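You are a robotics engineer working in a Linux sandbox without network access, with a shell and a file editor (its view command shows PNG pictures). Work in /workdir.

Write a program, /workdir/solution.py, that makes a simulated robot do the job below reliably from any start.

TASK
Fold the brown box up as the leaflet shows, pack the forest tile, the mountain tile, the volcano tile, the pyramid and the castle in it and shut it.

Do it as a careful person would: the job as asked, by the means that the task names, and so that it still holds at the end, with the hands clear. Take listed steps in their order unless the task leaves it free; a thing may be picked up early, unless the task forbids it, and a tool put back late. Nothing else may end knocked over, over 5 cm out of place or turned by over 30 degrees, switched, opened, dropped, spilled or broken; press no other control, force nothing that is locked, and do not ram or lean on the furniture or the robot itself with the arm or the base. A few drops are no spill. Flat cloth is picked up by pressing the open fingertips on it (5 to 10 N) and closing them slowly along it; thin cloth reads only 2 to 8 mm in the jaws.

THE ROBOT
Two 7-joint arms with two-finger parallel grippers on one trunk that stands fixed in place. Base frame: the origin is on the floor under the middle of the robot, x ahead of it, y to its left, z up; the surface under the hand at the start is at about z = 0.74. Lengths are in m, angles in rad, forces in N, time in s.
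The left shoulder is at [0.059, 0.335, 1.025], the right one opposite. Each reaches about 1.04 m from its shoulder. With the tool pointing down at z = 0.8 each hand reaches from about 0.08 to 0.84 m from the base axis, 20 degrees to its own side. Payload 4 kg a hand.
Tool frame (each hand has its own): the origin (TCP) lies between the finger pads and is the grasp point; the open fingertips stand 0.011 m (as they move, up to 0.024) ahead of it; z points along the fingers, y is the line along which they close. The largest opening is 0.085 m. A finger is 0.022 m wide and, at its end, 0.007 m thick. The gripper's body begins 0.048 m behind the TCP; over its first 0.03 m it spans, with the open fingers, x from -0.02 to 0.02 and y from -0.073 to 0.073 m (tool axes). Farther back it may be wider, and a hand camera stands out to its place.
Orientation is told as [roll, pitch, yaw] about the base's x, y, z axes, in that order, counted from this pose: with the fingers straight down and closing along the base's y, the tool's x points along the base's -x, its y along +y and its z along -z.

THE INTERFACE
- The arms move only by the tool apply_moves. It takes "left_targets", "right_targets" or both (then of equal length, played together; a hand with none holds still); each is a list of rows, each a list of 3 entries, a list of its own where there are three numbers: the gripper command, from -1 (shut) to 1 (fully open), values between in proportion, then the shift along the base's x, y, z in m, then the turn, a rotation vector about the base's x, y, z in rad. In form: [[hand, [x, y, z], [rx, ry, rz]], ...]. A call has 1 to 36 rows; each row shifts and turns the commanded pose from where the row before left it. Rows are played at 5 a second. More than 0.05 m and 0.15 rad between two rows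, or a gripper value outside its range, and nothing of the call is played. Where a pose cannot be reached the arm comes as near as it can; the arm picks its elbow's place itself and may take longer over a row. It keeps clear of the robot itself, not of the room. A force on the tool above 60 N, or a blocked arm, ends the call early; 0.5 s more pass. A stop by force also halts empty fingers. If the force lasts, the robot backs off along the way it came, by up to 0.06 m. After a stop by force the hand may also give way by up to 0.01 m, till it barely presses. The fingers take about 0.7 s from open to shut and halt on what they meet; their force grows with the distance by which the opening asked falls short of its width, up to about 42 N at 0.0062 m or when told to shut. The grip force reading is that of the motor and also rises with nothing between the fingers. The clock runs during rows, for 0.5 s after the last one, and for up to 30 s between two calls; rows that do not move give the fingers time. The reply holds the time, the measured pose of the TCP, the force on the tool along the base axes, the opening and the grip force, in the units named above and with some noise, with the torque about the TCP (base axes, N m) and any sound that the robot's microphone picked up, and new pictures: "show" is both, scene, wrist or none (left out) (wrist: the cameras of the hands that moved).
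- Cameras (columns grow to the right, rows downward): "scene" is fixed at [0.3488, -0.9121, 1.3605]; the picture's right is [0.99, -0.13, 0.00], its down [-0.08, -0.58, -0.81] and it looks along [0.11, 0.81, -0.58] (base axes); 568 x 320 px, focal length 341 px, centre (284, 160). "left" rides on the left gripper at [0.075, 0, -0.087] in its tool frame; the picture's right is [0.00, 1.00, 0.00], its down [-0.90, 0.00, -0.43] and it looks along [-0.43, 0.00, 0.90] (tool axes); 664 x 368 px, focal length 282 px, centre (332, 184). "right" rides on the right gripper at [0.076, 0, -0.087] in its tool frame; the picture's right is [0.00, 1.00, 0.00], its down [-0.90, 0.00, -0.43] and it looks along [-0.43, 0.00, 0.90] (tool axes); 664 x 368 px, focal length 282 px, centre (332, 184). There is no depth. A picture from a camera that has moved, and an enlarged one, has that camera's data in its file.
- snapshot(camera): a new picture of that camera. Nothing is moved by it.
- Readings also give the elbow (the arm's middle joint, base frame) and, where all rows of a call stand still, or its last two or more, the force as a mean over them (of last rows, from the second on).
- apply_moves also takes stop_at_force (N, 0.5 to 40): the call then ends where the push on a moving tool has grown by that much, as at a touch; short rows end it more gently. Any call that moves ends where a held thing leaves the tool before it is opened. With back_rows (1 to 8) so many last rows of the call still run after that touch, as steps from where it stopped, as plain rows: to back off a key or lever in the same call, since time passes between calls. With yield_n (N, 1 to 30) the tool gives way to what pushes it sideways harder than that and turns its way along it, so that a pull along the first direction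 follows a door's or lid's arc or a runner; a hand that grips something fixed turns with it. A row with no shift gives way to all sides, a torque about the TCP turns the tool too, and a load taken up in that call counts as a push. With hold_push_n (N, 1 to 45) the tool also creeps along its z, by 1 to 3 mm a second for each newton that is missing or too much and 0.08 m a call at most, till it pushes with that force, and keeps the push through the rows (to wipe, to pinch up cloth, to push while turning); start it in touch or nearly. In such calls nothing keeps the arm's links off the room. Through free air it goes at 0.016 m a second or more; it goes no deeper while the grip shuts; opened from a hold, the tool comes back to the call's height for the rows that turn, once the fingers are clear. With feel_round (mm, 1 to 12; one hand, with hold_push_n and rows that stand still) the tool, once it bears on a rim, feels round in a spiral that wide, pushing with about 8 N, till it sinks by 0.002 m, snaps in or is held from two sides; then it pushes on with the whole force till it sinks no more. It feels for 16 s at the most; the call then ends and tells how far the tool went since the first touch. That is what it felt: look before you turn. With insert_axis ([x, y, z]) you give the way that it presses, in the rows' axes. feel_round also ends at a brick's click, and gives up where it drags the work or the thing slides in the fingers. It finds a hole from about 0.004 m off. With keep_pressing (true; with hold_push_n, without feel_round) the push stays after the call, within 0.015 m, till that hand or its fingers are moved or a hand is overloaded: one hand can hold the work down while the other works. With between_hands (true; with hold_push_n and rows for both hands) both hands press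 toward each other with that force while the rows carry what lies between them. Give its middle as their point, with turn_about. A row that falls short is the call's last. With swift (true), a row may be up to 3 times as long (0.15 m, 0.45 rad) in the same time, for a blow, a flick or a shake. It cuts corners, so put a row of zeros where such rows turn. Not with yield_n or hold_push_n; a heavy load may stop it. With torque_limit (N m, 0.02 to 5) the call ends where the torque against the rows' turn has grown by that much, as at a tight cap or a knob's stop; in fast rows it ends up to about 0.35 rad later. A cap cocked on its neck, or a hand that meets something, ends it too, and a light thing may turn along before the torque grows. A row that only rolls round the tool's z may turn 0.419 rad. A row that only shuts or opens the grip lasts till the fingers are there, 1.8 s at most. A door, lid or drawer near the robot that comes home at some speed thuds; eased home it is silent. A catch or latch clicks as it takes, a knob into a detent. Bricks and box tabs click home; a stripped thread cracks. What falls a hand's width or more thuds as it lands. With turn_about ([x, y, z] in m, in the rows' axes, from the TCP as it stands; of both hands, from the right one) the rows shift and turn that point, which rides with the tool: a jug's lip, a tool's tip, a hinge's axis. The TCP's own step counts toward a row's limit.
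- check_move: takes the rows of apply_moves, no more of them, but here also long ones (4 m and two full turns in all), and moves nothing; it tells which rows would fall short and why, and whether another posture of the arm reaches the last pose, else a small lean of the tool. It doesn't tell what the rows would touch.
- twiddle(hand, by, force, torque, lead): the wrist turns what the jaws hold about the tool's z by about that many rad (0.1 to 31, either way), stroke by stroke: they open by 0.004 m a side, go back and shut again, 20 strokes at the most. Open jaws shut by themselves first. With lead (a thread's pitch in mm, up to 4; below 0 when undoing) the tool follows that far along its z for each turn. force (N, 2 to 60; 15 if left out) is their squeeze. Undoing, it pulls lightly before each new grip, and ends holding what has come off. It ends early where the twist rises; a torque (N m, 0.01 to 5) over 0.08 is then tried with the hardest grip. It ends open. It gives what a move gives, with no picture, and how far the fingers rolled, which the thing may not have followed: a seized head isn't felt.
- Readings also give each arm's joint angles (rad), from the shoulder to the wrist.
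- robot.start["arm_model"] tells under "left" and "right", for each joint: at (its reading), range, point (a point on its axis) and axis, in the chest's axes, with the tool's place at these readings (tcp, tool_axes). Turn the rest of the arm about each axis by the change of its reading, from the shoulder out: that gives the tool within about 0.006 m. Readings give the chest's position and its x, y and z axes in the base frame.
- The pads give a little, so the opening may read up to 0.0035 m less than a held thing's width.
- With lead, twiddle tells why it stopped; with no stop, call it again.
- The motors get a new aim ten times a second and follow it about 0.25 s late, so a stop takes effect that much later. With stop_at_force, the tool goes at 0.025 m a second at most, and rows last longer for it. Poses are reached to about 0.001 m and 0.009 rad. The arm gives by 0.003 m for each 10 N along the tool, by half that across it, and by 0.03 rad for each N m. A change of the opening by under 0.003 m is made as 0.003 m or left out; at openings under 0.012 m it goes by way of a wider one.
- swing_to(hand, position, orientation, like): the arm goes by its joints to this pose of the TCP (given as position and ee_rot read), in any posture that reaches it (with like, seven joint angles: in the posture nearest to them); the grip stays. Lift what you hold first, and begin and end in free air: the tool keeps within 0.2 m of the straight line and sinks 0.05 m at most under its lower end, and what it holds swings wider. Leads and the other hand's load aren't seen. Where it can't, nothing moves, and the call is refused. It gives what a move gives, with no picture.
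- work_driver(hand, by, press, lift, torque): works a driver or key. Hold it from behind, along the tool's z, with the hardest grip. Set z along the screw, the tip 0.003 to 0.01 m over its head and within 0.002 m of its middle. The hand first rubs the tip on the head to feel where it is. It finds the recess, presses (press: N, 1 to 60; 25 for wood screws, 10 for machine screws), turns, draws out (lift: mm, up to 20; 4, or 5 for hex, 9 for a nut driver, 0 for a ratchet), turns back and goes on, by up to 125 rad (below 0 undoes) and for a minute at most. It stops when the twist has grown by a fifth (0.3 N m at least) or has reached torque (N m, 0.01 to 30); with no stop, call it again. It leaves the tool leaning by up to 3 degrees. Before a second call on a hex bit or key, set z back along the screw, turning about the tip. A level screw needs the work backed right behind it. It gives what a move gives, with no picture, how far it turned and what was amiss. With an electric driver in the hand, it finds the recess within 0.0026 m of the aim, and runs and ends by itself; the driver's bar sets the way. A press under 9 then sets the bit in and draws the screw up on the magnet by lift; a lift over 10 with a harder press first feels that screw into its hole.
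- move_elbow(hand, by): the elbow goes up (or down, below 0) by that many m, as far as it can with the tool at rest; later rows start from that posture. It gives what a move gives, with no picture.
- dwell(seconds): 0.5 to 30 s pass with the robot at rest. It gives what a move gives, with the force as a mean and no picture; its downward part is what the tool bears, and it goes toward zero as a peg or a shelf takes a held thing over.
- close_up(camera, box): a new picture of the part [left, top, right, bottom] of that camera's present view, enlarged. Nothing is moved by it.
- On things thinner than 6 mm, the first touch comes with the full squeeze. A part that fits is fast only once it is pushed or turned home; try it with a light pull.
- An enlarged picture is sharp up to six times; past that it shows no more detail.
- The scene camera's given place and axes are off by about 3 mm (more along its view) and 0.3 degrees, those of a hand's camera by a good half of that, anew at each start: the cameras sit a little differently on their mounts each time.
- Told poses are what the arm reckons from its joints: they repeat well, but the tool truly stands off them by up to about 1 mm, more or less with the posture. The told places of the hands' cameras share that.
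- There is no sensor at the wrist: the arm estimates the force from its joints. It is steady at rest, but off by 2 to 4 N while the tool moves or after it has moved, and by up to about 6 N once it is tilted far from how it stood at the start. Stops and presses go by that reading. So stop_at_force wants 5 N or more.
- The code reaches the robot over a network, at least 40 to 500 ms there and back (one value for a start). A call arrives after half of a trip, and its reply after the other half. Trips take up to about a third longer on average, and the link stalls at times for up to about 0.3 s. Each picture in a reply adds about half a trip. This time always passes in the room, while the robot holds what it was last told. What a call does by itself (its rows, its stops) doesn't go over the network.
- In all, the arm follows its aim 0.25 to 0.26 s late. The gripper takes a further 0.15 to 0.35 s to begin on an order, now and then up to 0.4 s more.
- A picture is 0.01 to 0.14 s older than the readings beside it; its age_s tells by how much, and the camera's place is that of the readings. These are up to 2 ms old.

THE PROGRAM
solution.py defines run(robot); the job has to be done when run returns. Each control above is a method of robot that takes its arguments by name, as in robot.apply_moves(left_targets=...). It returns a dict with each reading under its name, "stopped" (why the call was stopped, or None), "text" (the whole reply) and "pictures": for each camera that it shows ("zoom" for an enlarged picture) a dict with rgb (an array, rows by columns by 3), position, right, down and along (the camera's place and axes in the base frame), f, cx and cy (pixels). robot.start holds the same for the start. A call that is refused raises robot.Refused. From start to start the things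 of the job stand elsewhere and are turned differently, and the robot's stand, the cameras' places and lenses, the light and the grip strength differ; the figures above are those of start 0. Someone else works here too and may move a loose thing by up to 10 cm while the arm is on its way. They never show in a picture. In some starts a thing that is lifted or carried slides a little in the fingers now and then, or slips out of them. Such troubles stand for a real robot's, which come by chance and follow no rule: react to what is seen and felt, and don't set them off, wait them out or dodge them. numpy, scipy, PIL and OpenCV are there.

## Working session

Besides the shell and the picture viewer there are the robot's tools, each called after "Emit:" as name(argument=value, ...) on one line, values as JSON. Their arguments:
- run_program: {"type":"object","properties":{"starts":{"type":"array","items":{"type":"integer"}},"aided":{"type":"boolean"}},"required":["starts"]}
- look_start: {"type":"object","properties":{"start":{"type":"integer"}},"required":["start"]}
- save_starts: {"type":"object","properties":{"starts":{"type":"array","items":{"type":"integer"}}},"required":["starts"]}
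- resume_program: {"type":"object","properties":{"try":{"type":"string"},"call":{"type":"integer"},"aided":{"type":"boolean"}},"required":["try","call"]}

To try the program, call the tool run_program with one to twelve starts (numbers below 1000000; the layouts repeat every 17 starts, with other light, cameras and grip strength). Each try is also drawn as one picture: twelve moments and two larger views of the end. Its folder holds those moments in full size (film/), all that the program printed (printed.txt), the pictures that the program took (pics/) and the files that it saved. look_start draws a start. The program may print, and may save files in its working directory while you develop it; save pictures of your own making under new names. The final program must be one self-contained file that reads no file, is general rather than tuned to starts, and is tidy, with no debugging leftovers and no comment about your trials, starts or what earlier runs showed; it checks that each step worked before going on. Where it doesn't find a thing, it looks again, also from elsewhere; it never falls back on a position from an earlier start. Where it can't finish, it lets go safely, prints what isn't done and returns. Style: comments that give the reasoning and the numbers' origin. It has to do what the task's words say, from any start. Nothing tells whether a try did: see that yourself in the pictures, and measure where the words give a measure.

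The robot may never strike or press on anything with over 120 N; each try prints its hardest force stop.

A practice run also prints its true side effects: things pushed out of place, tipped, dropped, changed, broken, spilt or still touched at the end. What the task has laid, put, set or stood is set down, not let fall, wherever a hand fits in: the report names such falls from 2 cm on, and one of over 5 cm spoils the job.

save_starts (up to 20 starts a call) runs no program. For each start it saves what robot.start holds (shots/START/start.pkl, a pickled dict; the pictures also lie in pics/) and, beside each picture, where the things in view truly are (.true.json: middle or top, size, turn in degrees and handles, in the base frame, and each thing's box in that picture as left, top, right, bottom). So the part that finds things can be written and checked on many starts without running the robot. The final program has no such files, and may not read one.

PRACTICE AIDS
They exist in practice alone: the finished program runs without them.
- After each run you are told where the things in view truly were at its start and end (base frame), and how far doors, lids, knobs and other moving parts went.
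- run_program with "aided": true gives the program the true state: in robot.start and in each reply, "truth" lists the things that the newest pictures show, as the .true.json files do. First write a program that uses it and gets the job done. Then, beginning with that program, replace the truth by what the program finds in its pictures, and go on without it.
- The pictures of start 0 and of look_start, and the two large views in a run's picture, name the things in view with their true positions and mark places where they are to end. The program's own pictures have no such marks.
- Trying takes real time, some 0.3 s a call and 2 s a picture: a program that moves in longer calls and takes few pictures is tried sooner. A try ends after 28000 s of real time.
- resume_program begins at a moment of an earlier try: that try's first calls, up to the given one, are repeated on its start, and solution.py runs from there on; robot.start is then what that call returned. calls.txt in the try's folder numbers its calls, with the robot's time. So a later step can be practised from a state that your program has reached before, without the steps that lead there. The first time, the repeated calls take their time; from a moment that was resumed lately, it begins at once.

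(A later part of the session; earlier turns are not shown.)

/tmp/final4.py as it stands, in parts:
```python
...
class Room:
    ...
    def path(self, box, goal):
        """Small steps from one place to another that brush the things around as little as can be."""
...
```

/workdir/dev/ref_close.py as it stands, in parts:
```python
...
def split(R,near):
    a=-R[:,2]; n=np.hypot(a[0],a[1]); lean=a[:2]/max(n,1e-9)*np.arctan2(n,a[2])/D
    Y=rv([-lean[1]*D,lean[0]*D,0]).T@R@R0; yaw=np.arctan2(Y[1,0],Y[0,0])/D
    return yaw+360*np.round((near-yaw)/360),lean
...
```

```bash
cd /workdir && sed -n 1420,1815p solution.py
```

```text
        return False
    for _ in range(3):
        job.look(beside(job.box), RAISED)
        place = slot_frame(job.box, slot + job.sighting)
        if not (carry(job, rig.over("left", tile_grip(place, wall), wall + 4.3), step=25)
                and carry(job, tile_grip(place, -10), step=5, rest=0, stop_at_force=5)):
            return False
        down = rig.pose("left").p[2] - tile_grip(place, 0).p[2]
        # Any higher than on another tile, it has come down on a wall: the box was moved.
        if down < 30:
            rig.move({"left": tile_grip(place, down + 1, FLATS + 6)}, rest=4)
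            job.tiles[name] = place
            return True
        if not carry(job, rig.over("left", gate.at_height(wall + 4.3), wall + 4.3), step=25):
            return False
    raise Trouble(f"the {name} could not be set down in the box")


def pack_tile(job, name, least):
    """Bring a tile into the next free slot, if the fingers can get `least` of room at it.

    One that slips or is moved is looked for and taken again; after two tries, by other flats.
    """
    free = [slot for slot in SLOTS if slot not in job.packed.values()]
    for count in range(8):
        if name not in job.tiles:
            find_tile(job, name)
        tile = job.tiles[name]
        if inside(job.box, tile):
            least = 1
            misses = np.linalg.norm(job.box.local([tile.x, tile.y, 0])[:2] - job.sighting - free, axis=1)
            if misses.min() < 6 or not free_flats(job, name, least):
                job.packed[name] = free[np.argmin(misses)]
                return
        elif not free_flats(job, name, least):
            if count < 5 and slide_free(job, name):
                continue
            return
        placed = pick_tile(job, name, least, count // 2) and place_tile(job, name, free[0])
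        job.lift("left", 90)
        if placed:
            job.tiles[name] = see_tile(job, name, job.tiles[name]) or job.tiles[name]
        else:
            del job.tiles[name]
        job.stand({"left": tile_grip(slot_frame(job.box, (0, 150)), 100, OPEN)})
    raise Trouble(f"the {name} could not be packed")


def pack_tiles(job):
    """Pack the tiles in the task's order; one that cannot be got free waits for the others to go."""
    # While the left hand carries, only the right camera can watch the box. Either camera may err
    # by 4 mm, so the two are compared first, and the middle is taken.
    job.look(beside(job.box), RAISED)
    far = job.box
    if job.look(from_front(far), RAISED) < 10:
        job.sighting = far.local([job.box.x, job.box.y, 0])[:2] / 2
    for least, name in itertools.product((ROOMY, ROOMY, 1, 1), TILES):
        if name not in job.packed:
            pack_tile(job, name, least)
    for name in TILES:
        if name not in job.packed:
            del job.tiles[name]
            raise Trouble(f"the fingers find no room at the {name}")


# ---------------------------------------------------------------------------------------------
# The lid

def heading(a):
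    """The way out along a panel of the lid's chain that has turned up by a from flat."""
    return np.array([0, -cos(a), sin(a)])


def lid_point(back, lid, r, inward=-CARD / 2):
    """The point r along the lid from its hinge, at these angles of the back wall and the lid."""
    return (np.array([0, -81.5, CARD / 2]) + 48.5 * heading(back) + r * heading(back + lid)
            + inward * heading(back + lid + 90))


def wing_flap(box, k):
    return Flap(box, "right", (k * 92, -196), (k, 0), 40, -270, 60)


def lid_flap(box):
    return Flap(box, "right", (0, -283), (0, -1), 41, -180, 46)


def lid_spot(box):
    """The left hand on the flat lid, leaning forward to leave the wings and the flap free."""
    return box.pose([0, -163, CARD], 180, (0, 38), 0, (0, 4))


def middle_spot(box):
    """The left hand on the floor, with its camera over the front wall, out of the lid's swing."""
    return box.pose([0, 22, CARD], 270, (6, 30), 0, (7, 11))


def over_lid(box, u=0):
    """The right camera over the flat lid."""
    return {"right": box.pose([u, -270, 150], -270)}


def before_flap(box):
    """From behind, the raised flap would be seen against the lid, brown on brown."""
    return {"right": box.pose([0, -235, 140], -90, opening=85)}


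def beside(box):
    """The right camera sees past the raised lid into the box, and leaves the left hand room."""
    return {"right": box.pose([-150, -140, 225], -90, (0, -33))}


def across(box):
    """Each camera hangs over one side wall, where a wing that is out shows against the table."""
    return {"right": box.pose([60, -90, 215], -180, (-15, -10)),
            "left": box.pose([-60, 70, 215], 0, (15, 10))}


def flap_grip(box, back, opening=0):
    """The right hand astride the flap; as the wall rises it pulls a little, to keep the lid straight."""
    lid = min(back / 2, 8)
    a = back + lid + min(box.angles["flap"], 100) - 3
    return box.pose(lid_point(back, lid, 153 + lid / 2, 0) + 14 * heading(a), -180, (0, a - 90), opening)


def behind_lid(box, back, r, lid=8):
    """The shut right hand on the outside of the lid, laid back so that only its tip touches."""
    return box.pose(lid_point(back, lid, r), -180, (0, -50), 0, (0, 7))


def fork(box, back, lid, wing):
    """The open right hand astride the far corner: one finger on the lid, the other on the wing.

    The hand is set askew so that the second fingertip stands well out on the wing. It stands up
    as the lid comes over, but less than the lid, to stay clear of the table.
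    """
    opening, askew = 80, 21
    lean = (11, np.interp(back + lid, [55, 90, 135, 180], [-55, -35, 0, 20]))
    span = opening * Pose([0, 0, 0], askew - 90, lean).R[:, 1]
    depth = span @ heading(back + lid + 90) - CARD / 2
    u = 92 + (CARD / 2 + depth * cos(wing)) / sin(wing) - span[0]
    return box.pose(lid_point(back, lid, 92) + [u, 0, 0], askew - 270, lean, opening,
                    about_z(askew)[:2, :2] @ [-opening / 2, 11])


def prod(box, back, lid, wing):
    """The shut left hand on the near wing, 27 mm from its hinge."""
    u = 92 + CARD / 2 / sin(wing) + 27 * cos(wing)
    return box.pose(lid_point(back, lid, 108, 27 * sin(wing)) - [u, 0, 0], 0, (-18, 22), 0, (11, 7))


def on_lid(box, lid, r):
    """The shut right hand on top of the lid, r from its hinge, with the back wall upright."""
    return box.pose(lid_point(90, lid, r) + [10, 0, 0], -270, (0, -20), 0, (0, -11))


def on_flap(box, lid, flap):
    """The shut left hand, laid forward, on the outside of the flap, 20 mm from its hinge."""
    p = lid_point(90, lid, 153, 0) + 20 * heading(90 + lid + flap) - CARD / 2 * heading(180 + lid + flap)
    return box.pose(p - [20, 0, 0], 180, (0, 50), 0, (0, -7))


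def packing_poses(box):
    """The poses of the second half of the job that are nearest to and farthest from the shoulders."""
    return [("left", lid_spot(box)), ("left", wall_grip(box)), ("left", on_flap(box, 74, 70)),
            ("left", prod(box, 58, 27, 100)), ("left", tile_grip(slot_frame(box, SLOTS[0]), CARD)),
            ("right", wing_flap(box, -1).pad(50, 0)), ("right", wing_flap(box, 1).pad(50, 0)),
            ("right", lid_flap(box).behind(172)), ("right", behind_lid(box, 2, 190, 4)),
            ("right", fork(box, 25, 15, 45)), ("right", fork(box, 90, 63, 100))]


def slide_box(job):
    """With its front rolled up the box is shorter: bring it to where the left hand gets at its back."""
    area = [(-150, -280), (-100, -345), (100, -345), (165, -280), (165, 125), (-150, 125)]
    drag(job, area, packing_poses, lambda box: box.pose([0, 12, CARD], 90, (0, 26), 0, (0, 10)))


def crease_lid(job):
    """Crease the wings and the flap while the lid lies flat and can be held down."""
    job.hold("left", lid_spot, 32, over_lid)
    for k, side in SIDE.items():
        # From over the lid's middle, a wing's edge would show at one place at 0 and 50 degrees.
        crease(job, f"{side} wing", lambda box: wing_flap(box, k), lambda box: over_lid(box, 75 * k),
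               (45, 55), 98, 2, push=14)
    crease(job, "flap", lid_flap, before_flap, (94, 99), 170, 1, stiffness=7)
    job.stand(over_lid(job.box))
    job.lift("left")


def lift_by_flap(job):
    """Break the back wall's crease, with the flap as a handle.

    The lid's own crease has to stay whole until then: once broken, it would take all the bend.
    """
    rig, box = job.rig, job.box
    rig.travel({"right": rig.over("right", flap_grip(box, 0, 40).at_height(60), 100)})
    if not rig.move({"right": flap_grip(box, 0, 40)}, step=20, rest=0, stop_at_force=10):
        rig.move({"right": flap_grip(box, 0)}, rest=3)
        if 0.8 < rig.width("right") < 6:
            rig.move({"right": [flap_grip(box, back) for back in range(2, 45, 3)]}, step=12)
            rig.dwell(3)
            rig.move({"right": [flap_grip(box, back) for back in (32, 22, 13)]}, step=12, rest=0)
        rig.move({"right": rig.aim["right"].opened(40)}, rest=3)
    q = rig.aim["right"]
    rig.travel({"right": q.moved(-60 * q.R[:, 2])})


def push_back_wall(job):
    """With a fingertip under the lid's end, bring the wall up to square and go on to crease the lid.

    Later, with no hand left to hold it, the box would slide away before that crease gave.
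    """
    rig, box = job.rig, job.box
    start = max(box.angles["back wall"] + box.angles["lid"] - 16, 2)
    rig.travel({"right": rig.over("right", behind_lid(box, start, 190, 4), 225)})
    stroke = ([behind_lid(box, back, 130, 4) for back in np.linspace(start, 75, 8)]
              + [behind_lid(box, 90, 125, lid) for lid in (12, 24, 36)])
    if not rig.move({"right": stroke}, step=12, stop_at_force=15):
        rig.dwell(10)
    away = rig.aim["right"].moved(box.R @ [0, -240, 40])
    rig.travel({"right": away}, step=25)


def raise_lid(job):
    """The back wall springs back to half, which is just what lets the tiles pass the lid."""
    choices = [{"back wall": back, "lid": lid} for back in range(0, 61, 10) for lid in (0, 15, 30)]
    for _ in range(7):
        if job.box.angles["back wall"] > 32:
            job.lift("left")
            return
        job.hold("left", middle_spot, 28, over_lid)
        job.expect(beside, {"back wall": 10, "lid": 6}, choices)
        if job.box.angles["back wall"] + job.box.angles["lid"] < 9:
            lift_by_flap(job)
        else:
            push_back_wall(job)
        job.check()
    raise Trouble("the back wall does not stay up")


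def enter_wings(job):
    """Squeeze both wings past square and bring the lid over until they are between the side walls.

    The two hands push against each other, which also keeps the light box from sliding away.
    """
    rig, box = job.rig, job.box

    def both(states):
        return {"right": [fork(box, *s) for s in states], "left": [prod(box, *s) for s in states]}

    start = fork(box, box.angles["back wall"] - 20, box.angles["lid"] - 5, 45)
    rig.travel({"right": rig.over("right", start.moved(box.R @ [0, -20, 60]), 225) + [start],
                "left": rig.over("left", box.pose([-170, 0, 170], 0, (-18, 22)), 170)})
    rig.move({"right": [fork(box, 45, 22, 45), fork(box, 58, 27, 45)]}, step=12)
    near = prod(box, 58, 27, 45)
    rig.travel({"left": [near.moved(box.R @ [-15, 0, 30]), near]}, step=20)
    rig.move(both([(58, 27, wing) for wing in (60, 75, 90, 100)]), step=20)
    rig.move(both([(back, lid, 100) for back, lid in (
        (64, 30), (70, 33), (76, 36), (82, 40), (86, 43), (89, 47), (90, 50), (90, 54), (90, 58),
        (90, 63))]), step=30)
    rig.move(both([(90, 63, 50)]), step=8)
    q = rig.aim["right"]
    rig.travel({"left": box.pose([-170, 90, 170], 0, (-18, 22)),
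                "right": [q.moved(30 * UP), Pose(q.p + 110 * UP, q.yaw, opening=q.opening)]})
    job.lift("left")


def bear_on_lid(job, r, force):
    """Press the lid down from where the right hand is. Returns its angle, from the hand's height."""
    rig, angles = job.rig, np.arange(40, 100)
    rig.move({"right": rig.aim["right"]}, rest=25, hold_push_n=force)
    felt = np.interp(-rig.pose("right").p[2], [-on_lid(job.box, a, r).p[2] for a in angles], angles)
    rig.move({"right": rig.aim["right"].moved(30 * UP)}, step=10)
    rig.adopt("right")
    return felt


def tuck_flap(job):
    """Push the flap in as the lid comes down, or at 74 degrees it would land on the front wall.

    The lid is pressed near its hinge: that takes more force, which keeps the box from sliding.
    Returns whether the lid got past that angle.
    """
    rig, box, r = job.rig, job.box, 45
    ready = on_flap(box, 68, 60).moved(box.R @ [0, 30, 60])
    rig.travel({"right": rig.over("right", on_lid(box, 25, r), 170),
                "left": rig.over("left", ready, 170) + [on_flap(box, 68, 60)]})
    rig.move({"right": [on_lid(box, 50, r), on_lid(box, 69, r)]}, step=4)
    rig.move({"right": on_lid(box, 73, r), "left": on_flap(box, 69, 122)}, step=4)
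    rig.move({"right": on_lid(box, 79, r), "left": on_flap(box, 77, 120)}, step=3)
    rig.bend("right", on_lid(box, 79, r), limit=14)
    clear = on_flap(box, 77, 120).moved(box.R @ [0, 50, 30])
    rig.travel({"left": [clear, ready.at_height(150)]}, step=20)
    felt = bear_on_lid(job, r, 14)
    for hand in HANDS:
        job.lift(hand, 130)
    return felt > 79


def press_lid(job):
    """Push the lid home at its front. Returns how far it went."""
    job.rig.travel({"right": job.rig.over("right", on_lid(job.box, 72, 115), 130)})
    felt = bear_on_lid(job, 115, 12)
    job.lift("right", 150)
    return felt


def hangs_out(job, name):
    """Whether the last pictures show this panel of the lid outside the walls."""
    views, found = job.seen
    other, found_other = fit_box(views, job.box.folded({name: 55}), {"back wall": 3, "lid": 8, name: 10})
    # The board is as brown as the card, so only a clearly better outline counts.
    return other.angles[name] < 62 and found_other > found + 0.1


def shut_lid(job):
    """With its flap inside, the lid goes to 92 degrees, or to 88 if the flap meets a tile."""
    wings = [f"{side} wing" for side in SIDE.values()]
    choices = [{"back wall": back, "lid": lid, **dict.fromkeys(wings, wing)} for back, lid, wing in (
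        (45, 15, 52), (89, 55, 87), (89, 65, 87), (89, 75, 87), (89, 91, 87))]
    for _ in range(6):
        felt, is_open = 0, job.box.angles["back wall"] < 75
        if is_open:
            job.look(beside(job.box), {"back wall": 4, "lid": 4})
        job.expect(across, {"back wall": 3, "lid": 8}, choices)
        if is_open:
            enter_wings(job)
        elif job.box.angles["lid"] > 80 or tuck_flap(job):
            felt = press_lid(job)
        job.check()
        for name in wings + ["flap"] * bool(78 < felt < 90):
            if job.box.angles["back wall"] >= 75 and hangs_out(job, name):
                raise Trouble(f"the {name} did not go in")
        if felt > 86 and job.box.angles["lid"] > 80:
            return
    raise Trouble("the lid does not stay shut")


# ---------------------------------------------------------------------------------------------
# The job

STEPS = [("finding the blank", find_blank), ("moving it to a free place", make_room),
         ("folding the sides", fold_sides), ("folding the ears", fold_ears),
         ("rolling the front wall over", fold_front), ("moving the box nearer", slide_box),
         ("creasing the wings and the flap", crease_lid), ("raising the back wall", raise_lid),
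         ("packing the tiles", pack_tiles), ("shutting the lid", shut_lid)]


def let_go(job):
    """Set down a tile that is in the hand, let go of any card and take both hands up and apart."""
    rig = job.rig
    rig.dwell(0.5)
    for hand in HANDS:
        rig.adopt(hand)
        if rig.aim[hand].opening == 0 and rig.width(hand) > FLATS - 10:
            rig.move({hand: rig.aim[hand].at_height(-5)}, step=5, carrying=True, stop_at_force=5)
        if rig.aim[hand].opening == 0 and rig.width(hand) > 0.8:
            rig.move({hand: rig.aim[hand].opened(min(rig.width(hand) + 20, 85))}, rest=4)
    for hand in sorted(HANDS, key=lambda hand: -rig.aim[hand].tip[2]):
        # A hand that is laid over may be under a panel, so it first draws back along itself.
        q = rig.aim[hand]
        if np.linalg.norm(q.lean) > 40:
            rig.move({hand: q.moved(-70 * q.R[:, 2])}, step=15, rest=0)
        job.lift(hand, 215)
    if job.box:
        job.stand({hand: q.at_height(215) for hand, q in over_blank(job.box).items()})


def attempt(job, step):
    """Do a step; each takes up the work where it stands, so it can be begun again after a mishap.

    Returns what went wrong in the end, or None.
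    """
    mishaps = (Trouble, job.rig.robot.Refused)
    for _ in range(3):
        try:
            return step(job)
        except mishaps as error:
            reason = str(error)
        try:
            let_go(job)
            job.check()
        except mishaps as error:
            return f"{reason}; after that, {error}"
    return reason


def run(robot):
    job = Job(robot)
    for k, (_, step) in enumerate(STEPS):
        reason = attempt(job, step)
        if reason:
            print(f"Stopped: {reason}. Not done: {', '.join(name for name, _ in STEPS[k:])}.")
            return
    print("The box is folded, the five tiles are in it and the lid is shut.")
```

```bash
cd /workdir; ls pics | grep -i leaf
```

```text
1-# Notes (box folding job)
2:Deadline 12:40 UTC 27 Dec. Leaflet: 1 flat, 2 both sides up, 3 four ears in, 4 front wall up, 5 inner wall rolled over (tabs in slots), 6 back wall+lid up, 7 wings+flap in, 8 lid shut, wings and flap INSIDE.
3-Box frame: u lateral (+u far side = "left side"), v toward front wall (~ +y), mm. Card 3 mm, hinges at z=0.7415.
4-base u+-96.5 v+-81.5; sides 49 wide v+-78.5; front ears hinge v=78.5 len 59; back ears len 55; front wall 49.5, top 6.5, inner 47.5 + tabs 3; slots v 73..77.5,u 35..72
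5-back wall 49 (lid hinge v=-130), lid 153 (to v=-283) u+-92.5, wings 40 wide v -137..-276, flap 41. Tiles 54x47x21 on 6 mm board. Box yaw-180 in -35..+39 deg.
6-## Findings
7-- dev/lib0.py + dev/eN.py are concatenated by ./b.sh into solution.py; mont.py makes pics/m.png of a run's pictures. close_up/snapshot replies have no readings.
8-- Arm stiffness ~1.25 N/mm vertical, ~1.7-2 N/mm lateral, cross coupling (30 mm down gives 13 N sideways -> offset the command ~(-5,+6) for left arm at start 0). Pose deadband ~1 mm. Table friction ~0.4, pad higher. closed tip 24 mm beyond TCP (ok).
--
--
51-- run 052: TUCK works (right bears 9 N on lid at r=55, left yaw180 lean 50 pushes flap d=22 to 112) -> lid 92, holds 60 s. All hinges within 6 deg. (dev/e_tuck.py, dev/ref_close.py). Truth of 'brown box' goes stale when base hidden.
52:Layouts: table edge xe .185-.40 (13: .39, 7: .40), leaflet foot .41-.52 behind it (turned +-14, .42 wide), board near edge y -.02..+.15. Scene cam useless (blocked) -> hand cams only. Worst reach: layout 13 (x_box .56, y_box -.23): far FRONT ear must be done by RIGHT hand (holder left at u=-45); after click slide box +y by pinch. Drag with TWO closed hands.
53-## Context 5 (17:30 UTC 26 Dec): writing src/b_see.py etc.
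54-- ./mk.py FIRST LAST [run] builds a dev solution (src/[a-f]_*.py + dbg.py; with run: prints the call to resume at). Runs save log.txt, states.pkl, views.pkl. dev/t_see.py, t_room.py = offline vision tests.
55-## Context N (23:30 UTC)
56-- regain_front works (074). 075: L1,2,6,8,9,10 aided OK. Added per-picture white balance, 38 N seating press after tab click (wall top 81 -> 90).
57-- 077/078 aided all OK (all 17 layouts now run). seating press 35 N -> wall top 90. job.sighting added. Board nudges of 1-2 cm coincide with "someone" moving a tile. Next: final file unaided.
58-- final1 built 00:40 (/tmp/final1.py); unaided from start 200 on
```

```bash
cd /workdir && for r in runs/096_* runs/097_* runs/098_*; do python3 - "$r" <<'E'
import sys,glob,os,re
r=sys.argv[1]
fs=sorted(os.path.basename(f) for f in glob.glob(r+'/pics/*.png'))
s=''.join(f.split('_')[1][0].upper() for f in fs)
calls=[l.split() for l in open(r+'/calls.txt') if l[0].isdigit()]
from collections import Counter
c=Counter(x[3] for x in calls)
print(r[-8:],len(calls),dict(c)); print('   ',len(s),s)
E
done
```

```text
start218 388 {'apply_moves': 304, 'snapshot': 69, 'move_elbow': 2, 'dwell': 11, 'swing_to': 2}
    72 LRSLRLRLRLLRLRLRLRLRLRLRRRRRRRRRLLLRLRLRRRRRRRRRRRLLLRLLRLLRLLRLLRLRRLRL
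start219 399 {'apply_moves': 313, 'snapshot': 71, 'move_elbow': 3, 'dwell': 11, 'swing_to': 1}
    74 LRSLRLRLRLLRLRLRLRLRRRRRRRRRLLLRLRLRRRRRRRRRRRLLLRLLRLLLLLRLLRLLLLLRLRRLRL
start220 411 {'apply_moves': 320, 'snapshot': 76, 'move_elbow': 3, 'dwell': 11, 'swing_to': 1}
    79 LRSLRLRLRLLRLRLRLRLRLRLRRRRRRRRRLLLRLRLRLRLRRRRRRRRRRRRLLLLLRLLRLLRLLRLLRLRRLRL
start221 367 {'apply_moves': 291, 'snapshot': 61, 'move_elbow': 3, 'dwell': 11, 'swing_to': 1}
    64 LRSLRLRLRLLRLRLRRRRRRRRRLLLRLRLRRRRRRRRRRRLLLRLLRLLRLLRLLRLRRLRL
start222 394 {'apply_moves': 312, 'snapshot': 69, 'dwell': 11, 'move_elbow': 2}
    72 LRSLRLRLRLLRLRLRLRLRRRRRRRRRLLLRLRLRRRRRRRRRRRLLLRLLRLLLLLLRLLRLLRLRRLRL
start223 380 {'apply_moves': 297, 'snapshot': 69, 'move_elbow': 3, 'dwell': 11}
    72 LRSLRLRLRLLRLRLRLRLRRRRRRRRRLLLRLRLRLRLRRRRRRRRRRRLLLRLLRLLRLLRLLRLRRLRL
start224 387 {'apply_moves': 304, 'snapshot': 69, 'move_elbow': 3, 'dwell': 11}
    72 LRSLRLRLRLLRLRLRLRLRLRLRRRRRRRRRLLLRLRLRRRRRRRRRRRLLLRLLRLLRLLRLLRLRRLRL
start225 382 {'apply_moves': 300, 'snapshot': 69, 'dwell': 11, 'move_elbow': 2}
    72 LRSLRLRLRLLRLRLRLRLRRRRRRRRRLLLRLRLRLRLRRRRRRRRRRRLLLRLLRLLRLLRLLRLRRLRL
start226 383 {'apply_moves': 301, 'snapshot': 69, 'dwell': 11, 'move_elbow': 2}
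    72 LRSLRLRLRLLRLRLRLRLRRRRRRRRRLLLRLRLRLRLRRRRRRRRRRRLLLRLLRLLRLLRLLRLRRLRL
start227 357 {'apply_moves': 281, 'snapshot': 61, 'move_elbow': 3, 'dwell': 11, 'swing_to': 1}
    64 LRSLRLRLRLLRLRLRRRRRRRRRLLLRLRLRRRRRRRRRRRLLLRLLRLLRLLRLLRLRRLRL
start228 377 {'apply_moves': 295, 'snapshot': 69, 'dwell': 11, 'move_elbow': 2}
    72 LRSLRLRLRLLRLRLRLRLRRRRRRRRRLLLRLRLRLRLRRRRRRRRRRRLLLRLLRLLRLLRLLRLRRLRL
start229 376 {'apply_moves': 296, 'snapshot': 65, 'move_elbow': 3, 'dwell': 11, 'swing_to': 1}
    68 LRSLRLRLRLLRLRLRLRLRRRRRRRRRLLLRLRLRRRRRRRRRRRLLLRLLRLLRLLRLLRLRRLRL
start230 380 {'apply_moves': 298, 'snapshot': 69, 'dwell': 11, 'move_elbow': 2}
    72 LRSLRLRLRLLRLRLRLRLRLRLRRRRRRRRRLLLRLRLRRRRRRRRRRRLLLRLLRLLRLLRLLRLRRLRL
start231 373 {'apply_moves': 298, 'snapshot': 61, 'move_elbow': 2, 'dwell': 11, 'swing_to': 1}
    64 LRSLRLRLRLLRLRLRRRRRRRRRLLLRRRRRRRRRRRLLLLLLLRLLRLLRLLRLLRLRRLRL
start232 383 {'apply_moves': 300, 'snapshot': 69, 'move_elbow': 3, 'dwell': 11}
    72 LRSLRLRLRLLRLRLRLRLRRRRRRRRRLLLRLRLRLRLRRRRRRRRRRRLLLRLLRLLRLLRLLRLRRLRL
start233 391 {'apply_moves': 303, 'snapshot': 73, 'move_elbow': 3, 'dwell': 11, 'swing_to': 1}
    76 LRSLRLRLRLLRLRLRLRLRLRLRLRLRRRRRRRRRLLLRLRLRRRRRRRRRRRLLLRLLRLLRLLRLLRLRRLRL
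start234 374 {'apply_moves': 296, 'snapshot': 65, 'dwell': 11, 'move_elbow': 2}
    68 LRSLRLRLRLLRLRLRRRRRRRRRLLLRLRLRLRLRRRRRRRRRRRLLLRLLRLLRLLRLLRLRRLRL
```

```bash
cd /workdir && cat > dev/tilepics.py <<'E'
import sys,glob,os
from PIL import Image, ImageDraw
out=[]
W,H=332,184
for spec in sys.argv[1:]:
    run,a,b=spec.split(':')
    run=glob.glob('/workdir/runs/*'+run)[-1]
    fs=sorted(glob.glob(run+'/pics/*.png'))[int(a):int(b)]
    out+=[(run[-3:],f) for f in fs if 'left' in f]
    while len(out)%5: out.append(None)
im=Image.new('RGB',(W*5,H*(len(out)//5)))
for k,o in enumerate(out):
    if o:
        p=Image.open(o[1]).resize((W,H)); ImageDraw.Draw(p).text((4,4),o[0]+' '+os.path.basename(o[1]),fill=(255,255,0)); im.paste(p,(k%5*W,k//5*H))
im.save('/workdir/pics/tilepics.png')
E
python3 dev/tilepics.py start219:47:70 start220:56:63 start222:47:63 start231:39:49
```

```text
(no output)
```

View /workdir/pics/tilepics.png

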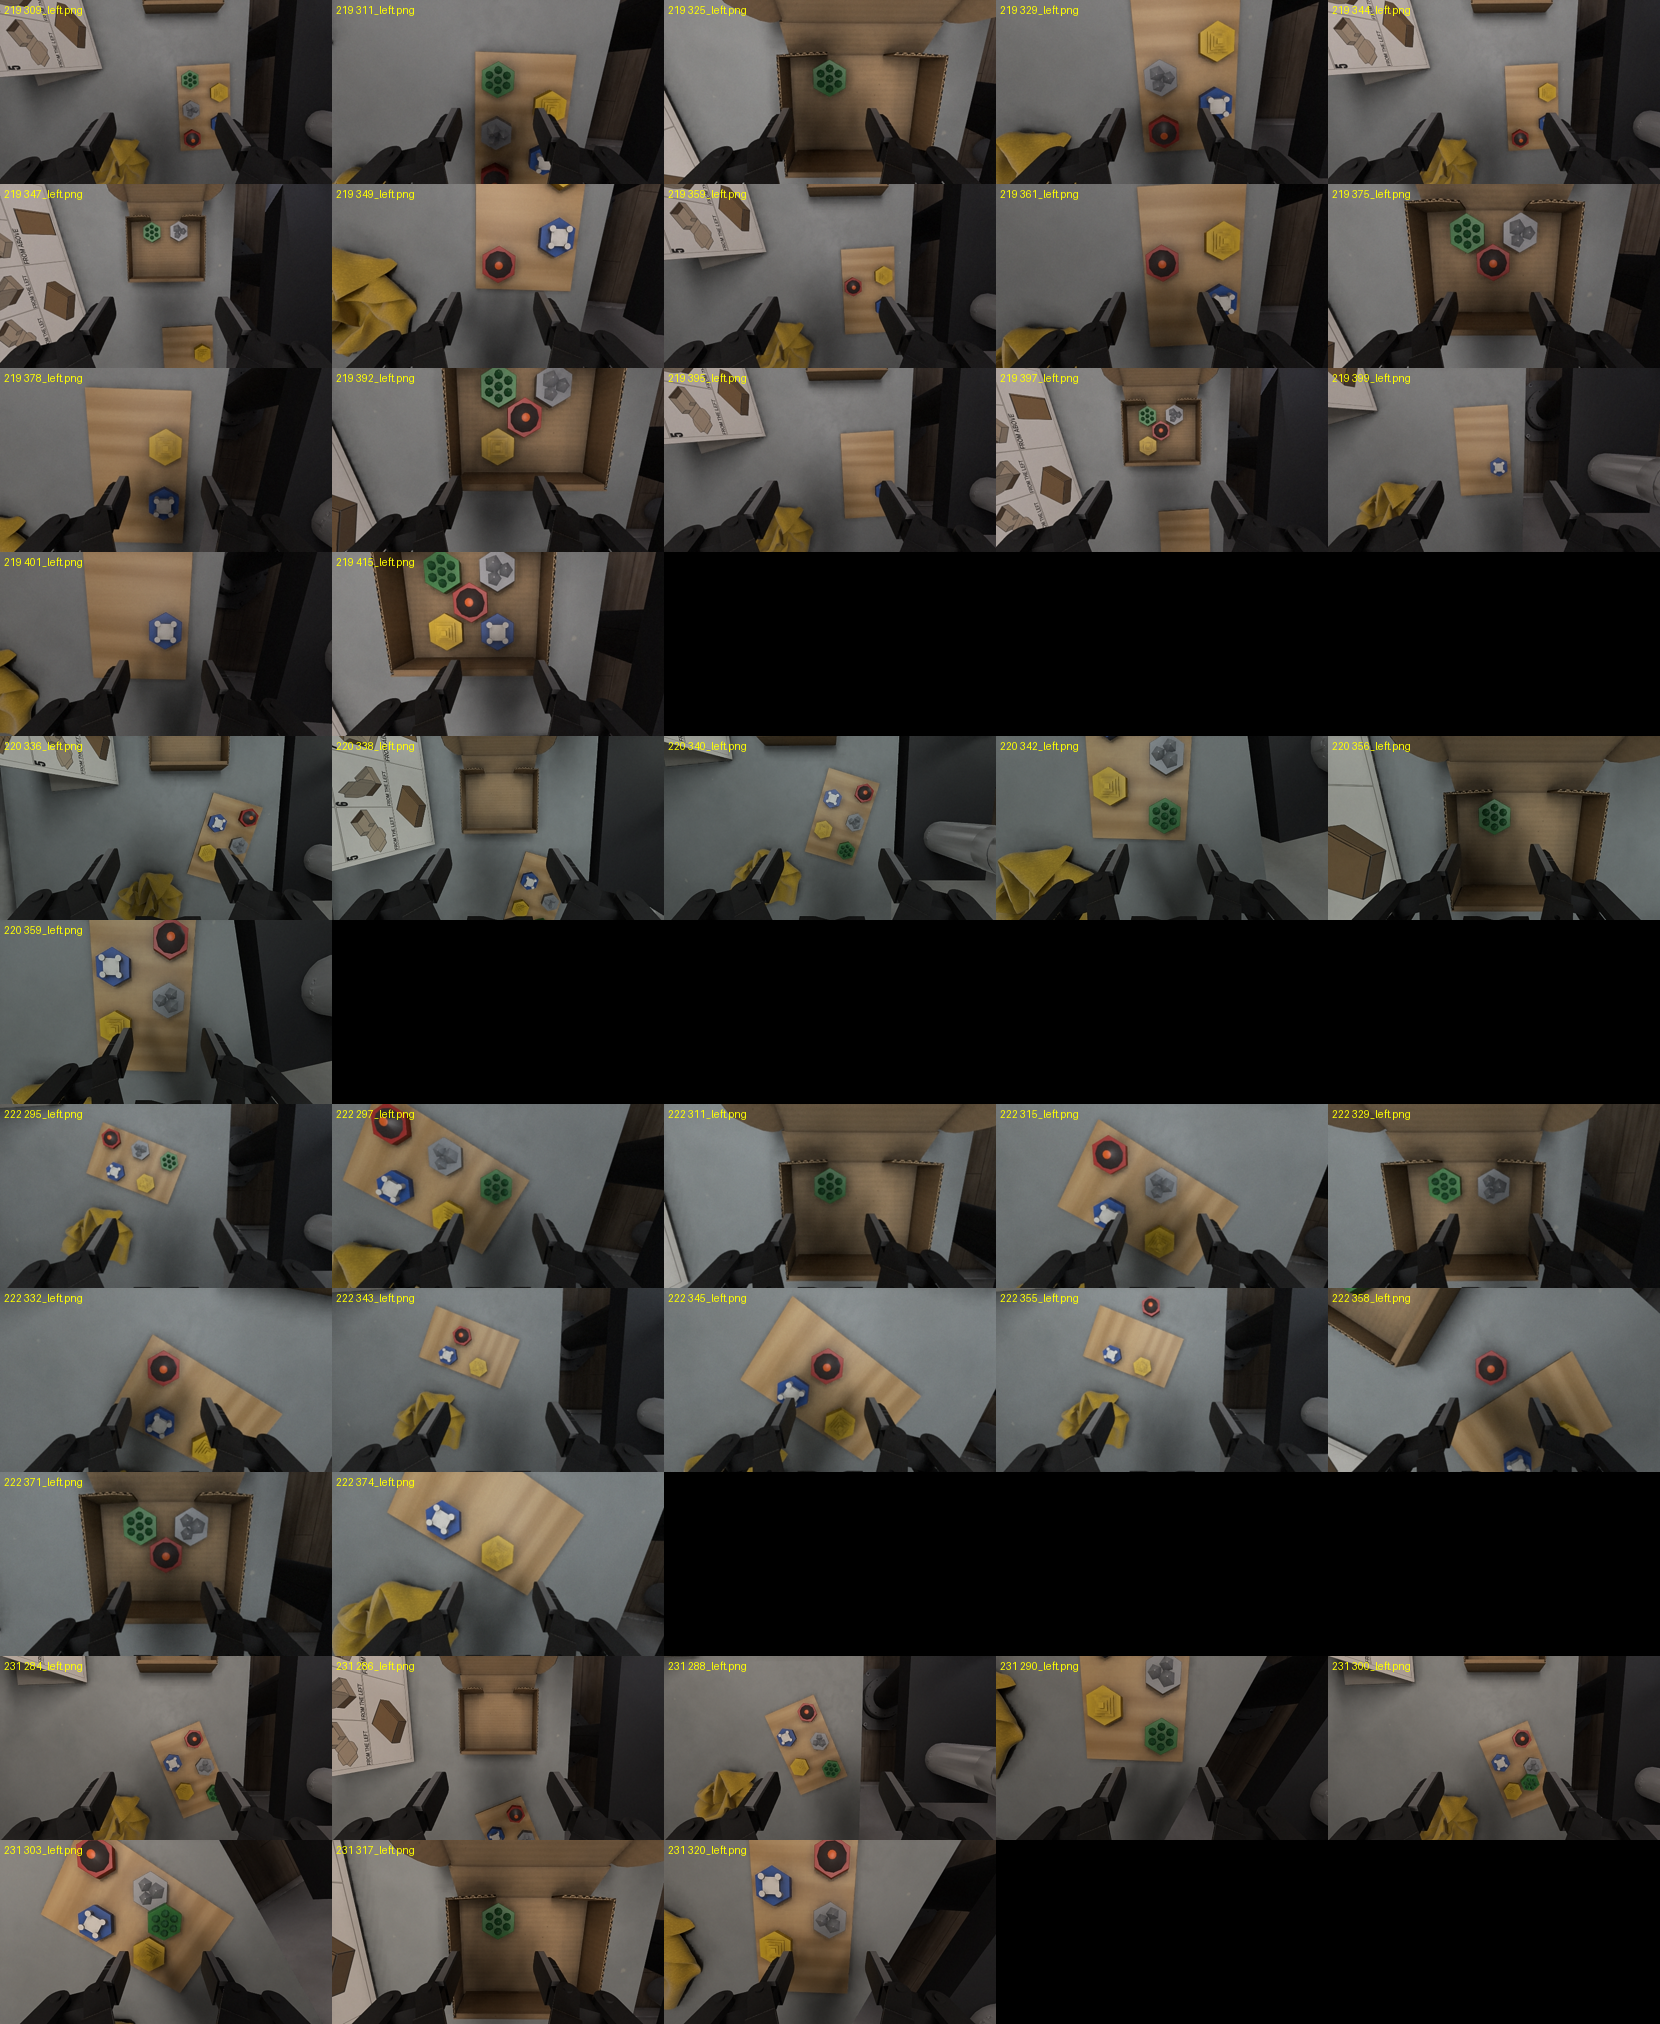

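```bash
cd /workdir && python3 - <<'E'
import glob,os
for r,lo,hi in (('runs/096_start219',329,347),('runs/096_start222',332,358)):
    calls=[l.split() for l in open(r+'/calls.txt') if l[0].isdigit()]
    fs=sorted(os.path.basename(f) for f in glob.glob(r+'/pics/*.png'))[3:]
    snaps=[c for c in calls if c[3]=='snapshot']
    m={int(c[0]):f for c,f in zip(snaps,fs)}
    ks=[k for k,f in m.items() if lo<=int(f[:3])<=hi]
    print(r)
    for c in calls:
        if ks[0]<=int(c[0])<=ks[-1]: print('  ',*c,m.get(int(c[0]),''))
E
```

```text
runs/096_start219
   283 744.8 s snapshot 329_left.png
   284 746.6 s apply_moves 
   285 750.4 s apply_moves 
   286 751.6 s apply_moves 
   287 754.0 s apply_moves 
   288 757.5 s apply_moves 
   289 759.4 s apply_moves 
   290 759.9 s snapshot 336_right.png
   291 763.7 s apply_moves 
   292 767.0 s apply_moves 
   293 768.5 s apply_moves 
   294 770.1 s apply_moves 
   295 771.3 s apply_moves 
   296 773.9 s apply_moves 
   297 777.1 s apply_moves 
   298 777.6 s snapshot 344_left.png
   299 781.3 s apply_moves 
   300 781.8 s snapshot 347_left.png
runs/096_start222
   291 617.6 s snapshot 332_left.png
   292 618.7 s apply_moves 
   293 622.1 s apply_moves 
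   294 622.9 s apply_moves 
   295 626.0 s apply_moves 
   296 628.2 s apply_moves 
   297 629.1 s apply_moves 
   298 630.2 s apply_moves 
   299 632.4 s apply_moves 
   300 635.6 s apply_moves 
   301 635.6 s snapshot 343_left.png
   302 638.6 s apply_moves 
   303 638.6 s snapshot 345_left.png
   304 639.8 s apply_moves 
   305 643.2 s apply_moves 
   306 644.0 s apply_moves 
   307 646.3 s apply_moves 
   308 648.6 s apply_moves 
   309 649.6 s apply_moves 
   310 650.3 s apply_moves 
   311 651.7 s apply_moves 
   312 654.9 s apply_moves 
   313 654.9 s snapshot 355_left.png
   314 658.3 s apply_moves 
   315 658.4 s snapshot 358_left.png
```

```bash
cd /workdir && cmp solution.py /tmp/final4.py && cp solution.py /workdir/dev/final4.py && cat > solution.py <<'E'
def run(robot):
    print(robot.start["stopped"], "|", robot.start["text"][:700], "| width", robot.start["left_gripper_width"], robot.start["left_position"])
E
```

```text
(no output)
```

Emit:
resume_program(try="096_start219", call=292)

```text
start 219: the program ran to its end; ended at 767 s after 0 calls; force stops 0; side effects: mountain tile is still touched; picture: runs/099_start219/film.png
truly, at the start (base frame, m): brown box middle [0.441, -0.05, 0.741], turned -151.0 degrees; forest tile middle [0.452, 0.197, 0.756], turned -86.0 degrees; brown box inside top [0.441, -0.051, 0.743], turned -151.0 degrees; mountain tile middle [0.447, 0.282, 0.756], turned -86.0 degrees; volcano tile middle [0.442, 0.366, 0.756], turned -86.0 degrees; pyramid middle [0.37, 0.232, 0.756], turned -86.0 degrees; castle middle [0.364, 0.322, 0.756], turned -86.0 degrees; brown box front wall middle [0.389, 0.043, 0.741], turned to -0.0 degrees (shut 90.0, open 0.0); brown box wall top middle [0.376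, 0.068, 0.741], turned to -0.0 degrees (shut 90.0, open 0.0); brown box right front ear middle [0.283, -0.014, 0.741], turned to -0.0 degrees (shut 90.0, open 0.0); brown box inner wall middle [0.363, 0.092, 0.741], turned to 0.0 degrees (shut 90.0, open 0.0); brown box right side middle [0.335, -0.108, 0.741], turned to 0.0 degrees (shut 90.0, open 0.0); brown box left front ear middle [0.495, 0.103, 0.741], turned to -0.0 degrees (shut 90.0, open 0.0); brown box left side middle [0.547, 0.009, 0.741], turned to 0.0 degrees (shut 90.0, open 0.0); brown box back wall middle [0.492, -0.143, 0.741], turned to -0.0 degrees (shut 90.0, open 0.0); brown box right back ear middle [0.386, -0.201, 0.741], turned to 0.0 degrees (shut 90.0, open 0.0)
truly, at the end (base frame, m): brown box middle [0.479, -0.068, 0.741], turned -179.0 degrees; forest tile middle [0.518, -0.115, 0.753], turned -89.0 degrees; mountain tile middle [0.446, -0.116, 0.753], turned -88.0 degrees; volcano tile middle [0.442, 0.366, 0.756], turned -86.0 degrees; pyramid middle [0.37, 0.232, 0.756], turned -86.0 degrees; castle middle [0.365, 0.322, 0.756], turned -86.0 degrees; brown box right back ear middle [0.412, -0.149, 0.766], turned to 86.8 degrees (shut 90.0, open 0.0); brown box back wall middle [0.482, -0.167, 0.759], turned to 44.0 degrees (shut 90.0, open 0.0); brown box right side middle [0.383, -0.07, 0.766], turned to 89.4 degrees (shut 90.0, open 0.0); brown box left back ear middle [0.55, -0.146, 0.766], turned to 86.3 degrees (shut 90.0, open 0.0); brown box inner wall middle [0.478, 0.007, 0.766], turned to 87.7 degrees (shut 90.0, open 0.0); brown box wall top middle [0.478, 0.011, 0.79], turned to 91.5 degrees (shut 90.0, open 0.0); brown box front wall middle [0.478, 0.014, 0.766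], turned to 89.4 degrees (shut 90.0, open 0.0); brown box lid middle [0.483, -0.223, 0.842], turned to 15.7 degrees (shut 90.0, open 0.0); brown box left side middle [0.576, -0.066, 0.766], turned to 89.4 degrees (shut 90.0, open 0.0); brown box right lid wing middle [0.379, -0.214, 0.852], turned to 52.8 degrees (shut 90.0, open 0.0)
truly, parts that move: brown box front wall turns from 90 (shut) to 0 (open) degrees: -0 at the start, -0.2 to 90.7 on the way, 89.4 at the end; brown box wall top turns from 90 (shut) to 0 (open) degrees: -0 at the start, -0.2 to 92.3 on the way, 91.5 at the end; brown box right front ear turns from 90 (shut) to 0 (open) degrees: -0 at the start, -33.1 to 148.3 on the way, 89.6 at the end; brown box inner wall turns from 90 (shut) to 0 (open) degrees: 0 at the start, 0 to 131.1 on the way, 87.7 at the end; brown box right side turns from 90 (shut) to 0 (open) degrees: 0 at the start, 0 to 147.8 on the way, 89.4 at the end; brown box left front ear turns from 90 (shut) to 0 (open) degrees: -0 at the start, -27.9 to 147.7 on the way, 89.6 at the end; brown box left side turns from 90 (shut) to 0 (open) degrees: 0 at the start, 0 to 146.7 on the way, 89.4 at the end; brown box back wall turns from 90 (shut) to 0 (open) degrees: -0 at the start, -0.4 to 90.5 on the way, 44 at the end
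stopped in row 12 (left hand): the force on the tool changed by as much as was asked; the commanded pose now lies on the row's line, as far along as the tool got | t: 767.0
left_position: [0.4455, -0.1096, 0.7808]
left_ee_rot: [-0.003, 0.249, 1.593]
left_ft_force: [-1.1, 1.3, 9.1]
left_ft_torque: [0.26, -0.01, -0.11]
left_gripper_width: 0.0288
left_gripper_force: 10.8
left_joint angles: [0.937, 0.843, 0.304, 1.559, -0.66, 0.688, 1.297]
left_elbow: [0.2509, 0.079, 1.3029]
right_position: [0.3317, -0.2255, 0.9854]
right_ee_rot: [0.0, 0.576, -1.546]
right_ft_force: [-2.8, 1.5, 0.0]
right_ft_torque: [-0.3, -0.34, -0.33]
right_gripper_width: 0.0
right_gripper_force: 31.2
right_joint angles: [-0.621, 0.115, -0.424, 2.15, -0.583, 1.101, 2.117]
right_elbow: [0.094, -0.3621, 1.4429]
left joints allow a turn about the tool's z of: [3.142, -4.712]
chest position: | width 0.0288 [0.4455, -0.1096, 0.7808]
```

Emit:
resume_program(try="096_start222", call=309)

```text
start 222: the program ran to its end; ended at 650 s after 0 calls; force stops 0; side effects: none; picture: runs/100_start222/film.png
truly, at the start (base frame, m): brown box middle [0.548, -0.193, 0.741], turned 168.0 degrees; forest tile middle [0.511, 0.134, 0.756], turned 159.0 degrees; brown box inside top [0.548, -0.194, 0.743], turned 168.0 degrees; mountain tile middle [0.59, 0.104, 0.756], turned 159.0 degrees; volcano tile middle [0.67, 0.073, 0.756], turned 159.0 degrees; pyramid middle [0.577, 0.194, 0.756], turned 159.0 degrees; castle middle [0.661, 0.162, 0.756], turned 159.0 degrees; brown box right side middle [0.43, -0.167, 0.741], turned to 0.0 degrees (shut 90.0, open 0.0); brown box front wall middle [0.57, -0.089, 0.741], turned to -0.0 degrees (shut 90.0, open 0.0); brown box back wall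 middle [0.526, -0.297, 0.741], turned to -0.0 degrees (shut 90.0, open 0.0); brown box right front ear middle [0.452, -0.062, 0.741], turned to -0.0 degrees (shut 90.0, open 0.0); brown box wall top middle [0.576, -0.062, 0.741], turned to -0.0 degrees (shut 90.0, open 0.0); brown box right back ear middle [0.408, -0.271, 0.741], turned to 0.0 degrees (shut 90.0, open 0.0); brown box left side middle [0.667, -0.218, 0.741], turned to 0.0 degrees (shut 90.0, open 0.0); brown box inner wall middle [0.582, -0.035, 0.741], turned to 0.0 degrees (shut 90.0, open 0.0); brown box left front ear middle [0.689, -0.113, 0.741], turned to -0.0 degrees (shut 90.0, open 0.0)
truly, at the end (base frame, m): brown box middle [0.515, -0.152, 0.741], turned -180.0 degrees; forest tile middle [0.552, -0.198, 0.753], turned 150.0 degrees; brown box inside top [0.515, -0.154, 0.743], turned -180.0 degrees; mountain tile middle [0.479, -0.197, 0.753], turned 150.0 degrees; volcano tile middle [0.55, 0.03, 0.75], turned 154.0 degrees; pyramid middle [0.575, 0.194, 0.756], turned 158.0 degrees; castle middle [0.659, 0.161, 0.756], turned 158.0 degrees; brown box wall top middle [0.514, -0.074, 0.79], turned to 91.1 degrees (shut 90.0, open 0.0); brown box front wall middle [0.514, -0.07, 0.766], turned to 89.4 degrees (shut 90.0, open 0.0); brown box inner wall middle [0.514, -0.078, 0.766], turned to 88.0 degrees (shut 90.0, open 0.0); brown box left front ear middle [0.582, -0.074, 0.766], turned to 89.6 degrees (shut 90.0, open 0.0); brown box right front ear middle [0.447, -0.074, 0.766], turned to 89.6 degrees (shut 90.0, open 0.0); brown box right lid wing middle [0.411, -0.295, 0.852], turned to 51.1 degrees (shut 90.0, open 0.0); brown box lid flap middle [0.515, -0.326, 0.917], turned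 to 96.1 degrees (shut 90.0, open 0.0); brown box left side middle [0.611, -0.152, 0.766], turned to 89.4 degrees (shut 90.0, open 0.0); brown box right side middle [0.418, -0.152, 0.766], turned to 89.4 degrees (shut 90.0, open 0.0)
truly, parts that move: brown box right side turns from 90 (shut) to 0 (open) degrees: 0 at the start, 0 to 148 on the way, 89.4 at the end; brown box front wall turns from 90 (shut) to 0 (open) degrees: -0 at the start, -0.2 to 90.7 on the way, 89.4 at the end; brown box back wall turns from 90 (shut) to 0 (open) degrees: -0 at the start, -0.5 to 45.3 on the way, 44.2 at the end; brown box right front ear turns from 90 (shut) to 0 (open) degrees: -0 at the start, -33.8 to 148.6 on the way, 89.6 at the end; brown box wall top turns from 90 (shut) to 0 (open) degrees: -0 at the start, -0.1 to 92.1 on the way, 91.1 at the end; brown box right back ear turns from 90 (shut) to 0 (open) degrees: 0 at the start, -33.7 to 147.5 on the way, 86 at the end; brown box left side turns from 90 (shut) to 0 (open) degrees: 0 at the start, 0 to 146.5 on the way, 89.4 at the end; brown box inner wall turns from 90 (shut) to 0 (open) degrees: 0 at the start, 0 to 128.1 on the way, 88 at the end
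None | t: 649.6
left_position: [0.5152, -0.0105, 0.8138]
left_ee_rot: [-0.002, 0.249, 1.569]
left_ft_force: [0.4, -0.2, 0.4]
left_ft_torque: [-0.12, 0.18, -0.02]
left_gripper_width: 0.0
left_gripper_force: 25.2
left_joint angles: [0.525, 0.773, 0.003, 1.538, -0.328, 0.731, 1.285]
left_elbow: [0.3171, 0.1872, 1.3259]
right_position: [0.3662, -0.3039, 0.984]
right_ee_rot: [-0.002, 0.576, -1.578]
right_ft_force: [0.5, 0.7, -0.4]
right_ft_torque: [-0.16, 0.11, 0.15]
right_gripper_width: 0.0
right_gripper_force: 29.4
right_joint angles: [-0.702, 0.23, -0.312, 2.009, -0.497, 1.194, 2.206]
right_elbow: [0.1292, -0.395, 1.435]
left joints allow a turn about the tool's z of: [2.793, -4.887]
chest position:  | width 0.0 [0.5152, -0.0105, 0.8138]
```

```bash
cd /workdir && cp /tmp/final4.py solution.py && cmp solution.py runs/098_start234/solution.py && echo restored; ls runs | tail -3; for r in $(ls runs | tail -2); do cat runs/$r/printed.txt; done
```

```text
restored
098_start234
099_start219
100_start222
stopped in row 12 (left hand): the force on the tool changed by as much as was asked; the commanded pose now lies on the row's line, as far along as the tool got | t: 767.0
left_position: [0.4455, -0.1096, 0.7808]
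left_ee_rot: [-0.003, 0.249, 1.593]
left_ft_force: [-1.1, 1.3, 9.1]
left_ft_torque: [0.26, -0.01, -0.11]
left_gripper_width: 0.0288
left_gripper_force: 10.8
left_joint angles: [0.937, 0.843, 0.304, 1.559, -0.66, 0.688, 1.297]
left_elbow: [0.2509, 0.079, 1.3029]
right_position: [0.3317, -0.2255, 0.9854]
right_ee_rot: [0.0, 0.576, -1.546]
right_ft_force: [-2.8, 1.5, 0.0]
right_ft_torque: [-0.3, -0.34, -0.33]
right_gripper_width: 0.0
right_gripper_force: 31.2
right_joint angles: [-0.621, 0.115, -0.424, 2.15, -0.583, 1.101, 2.117]
right_elbow: [0.094, -0.3621, 1.4429]
left joints allow a turn about the tool's z of: [3.142, -4.712]
chest position: | width 0.0288 [0.4455, -0.1096, 0.7808]
None | t: 649.6
left_position: [0.5152, -0.0105, 0.8138]
left_ee_rot: [-0.002, 0.249, 1.569]
left_ft_force: [0.4, -0.2, 0.4]
left_ft_torque: [-0.12, 0.18, -0.02]
left_gripper_width: 0.0
left_gripper_force: 25.2
left_joint angles: [0.525, 0.773, 0.003, 1.538, -0.328, 0.731, 1.285]
left_elbow: [0.3171, 0.1872, 1.3259]
right_position: [0.3662, -0.3039, 0.984]
right_ee_rot: [-0.002, 0.576, -1.578]
right_ft_force: [0.5, 0.7, -0.4]
right_ft_torque: [-0.16, 0.11, 0.15]
right_gripper_width: 0.0
right_gripper_force: 29.4
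right_joint angles: [-0.702, 0.23, -0.312, 2.009, -0.497, 1.194, 2.206]
right_elbow: [0.1292, -0.395, 1.435]
left joints allow a turn about the tool's z of: [2.793, -4.887]
chest position:  | width 0.0 [0.5152, -0.0105, 0.8138]
```

```bash
cd /workdir && cat > solution.py <<'E'
def run(robot):
    for shift in ([0, -0.03, 0], [0, 0.045, 0], [0, 0.03, 0], [0.03, 0, -0.03]):
        r = robot.apply_moves(left_targets=[[-1, shift, [0, 0, 0]]], show="wrist")
        print([t for t in r["truth"] if "flap" in str(t)[:60]])
E
```

```text
(no output)
```

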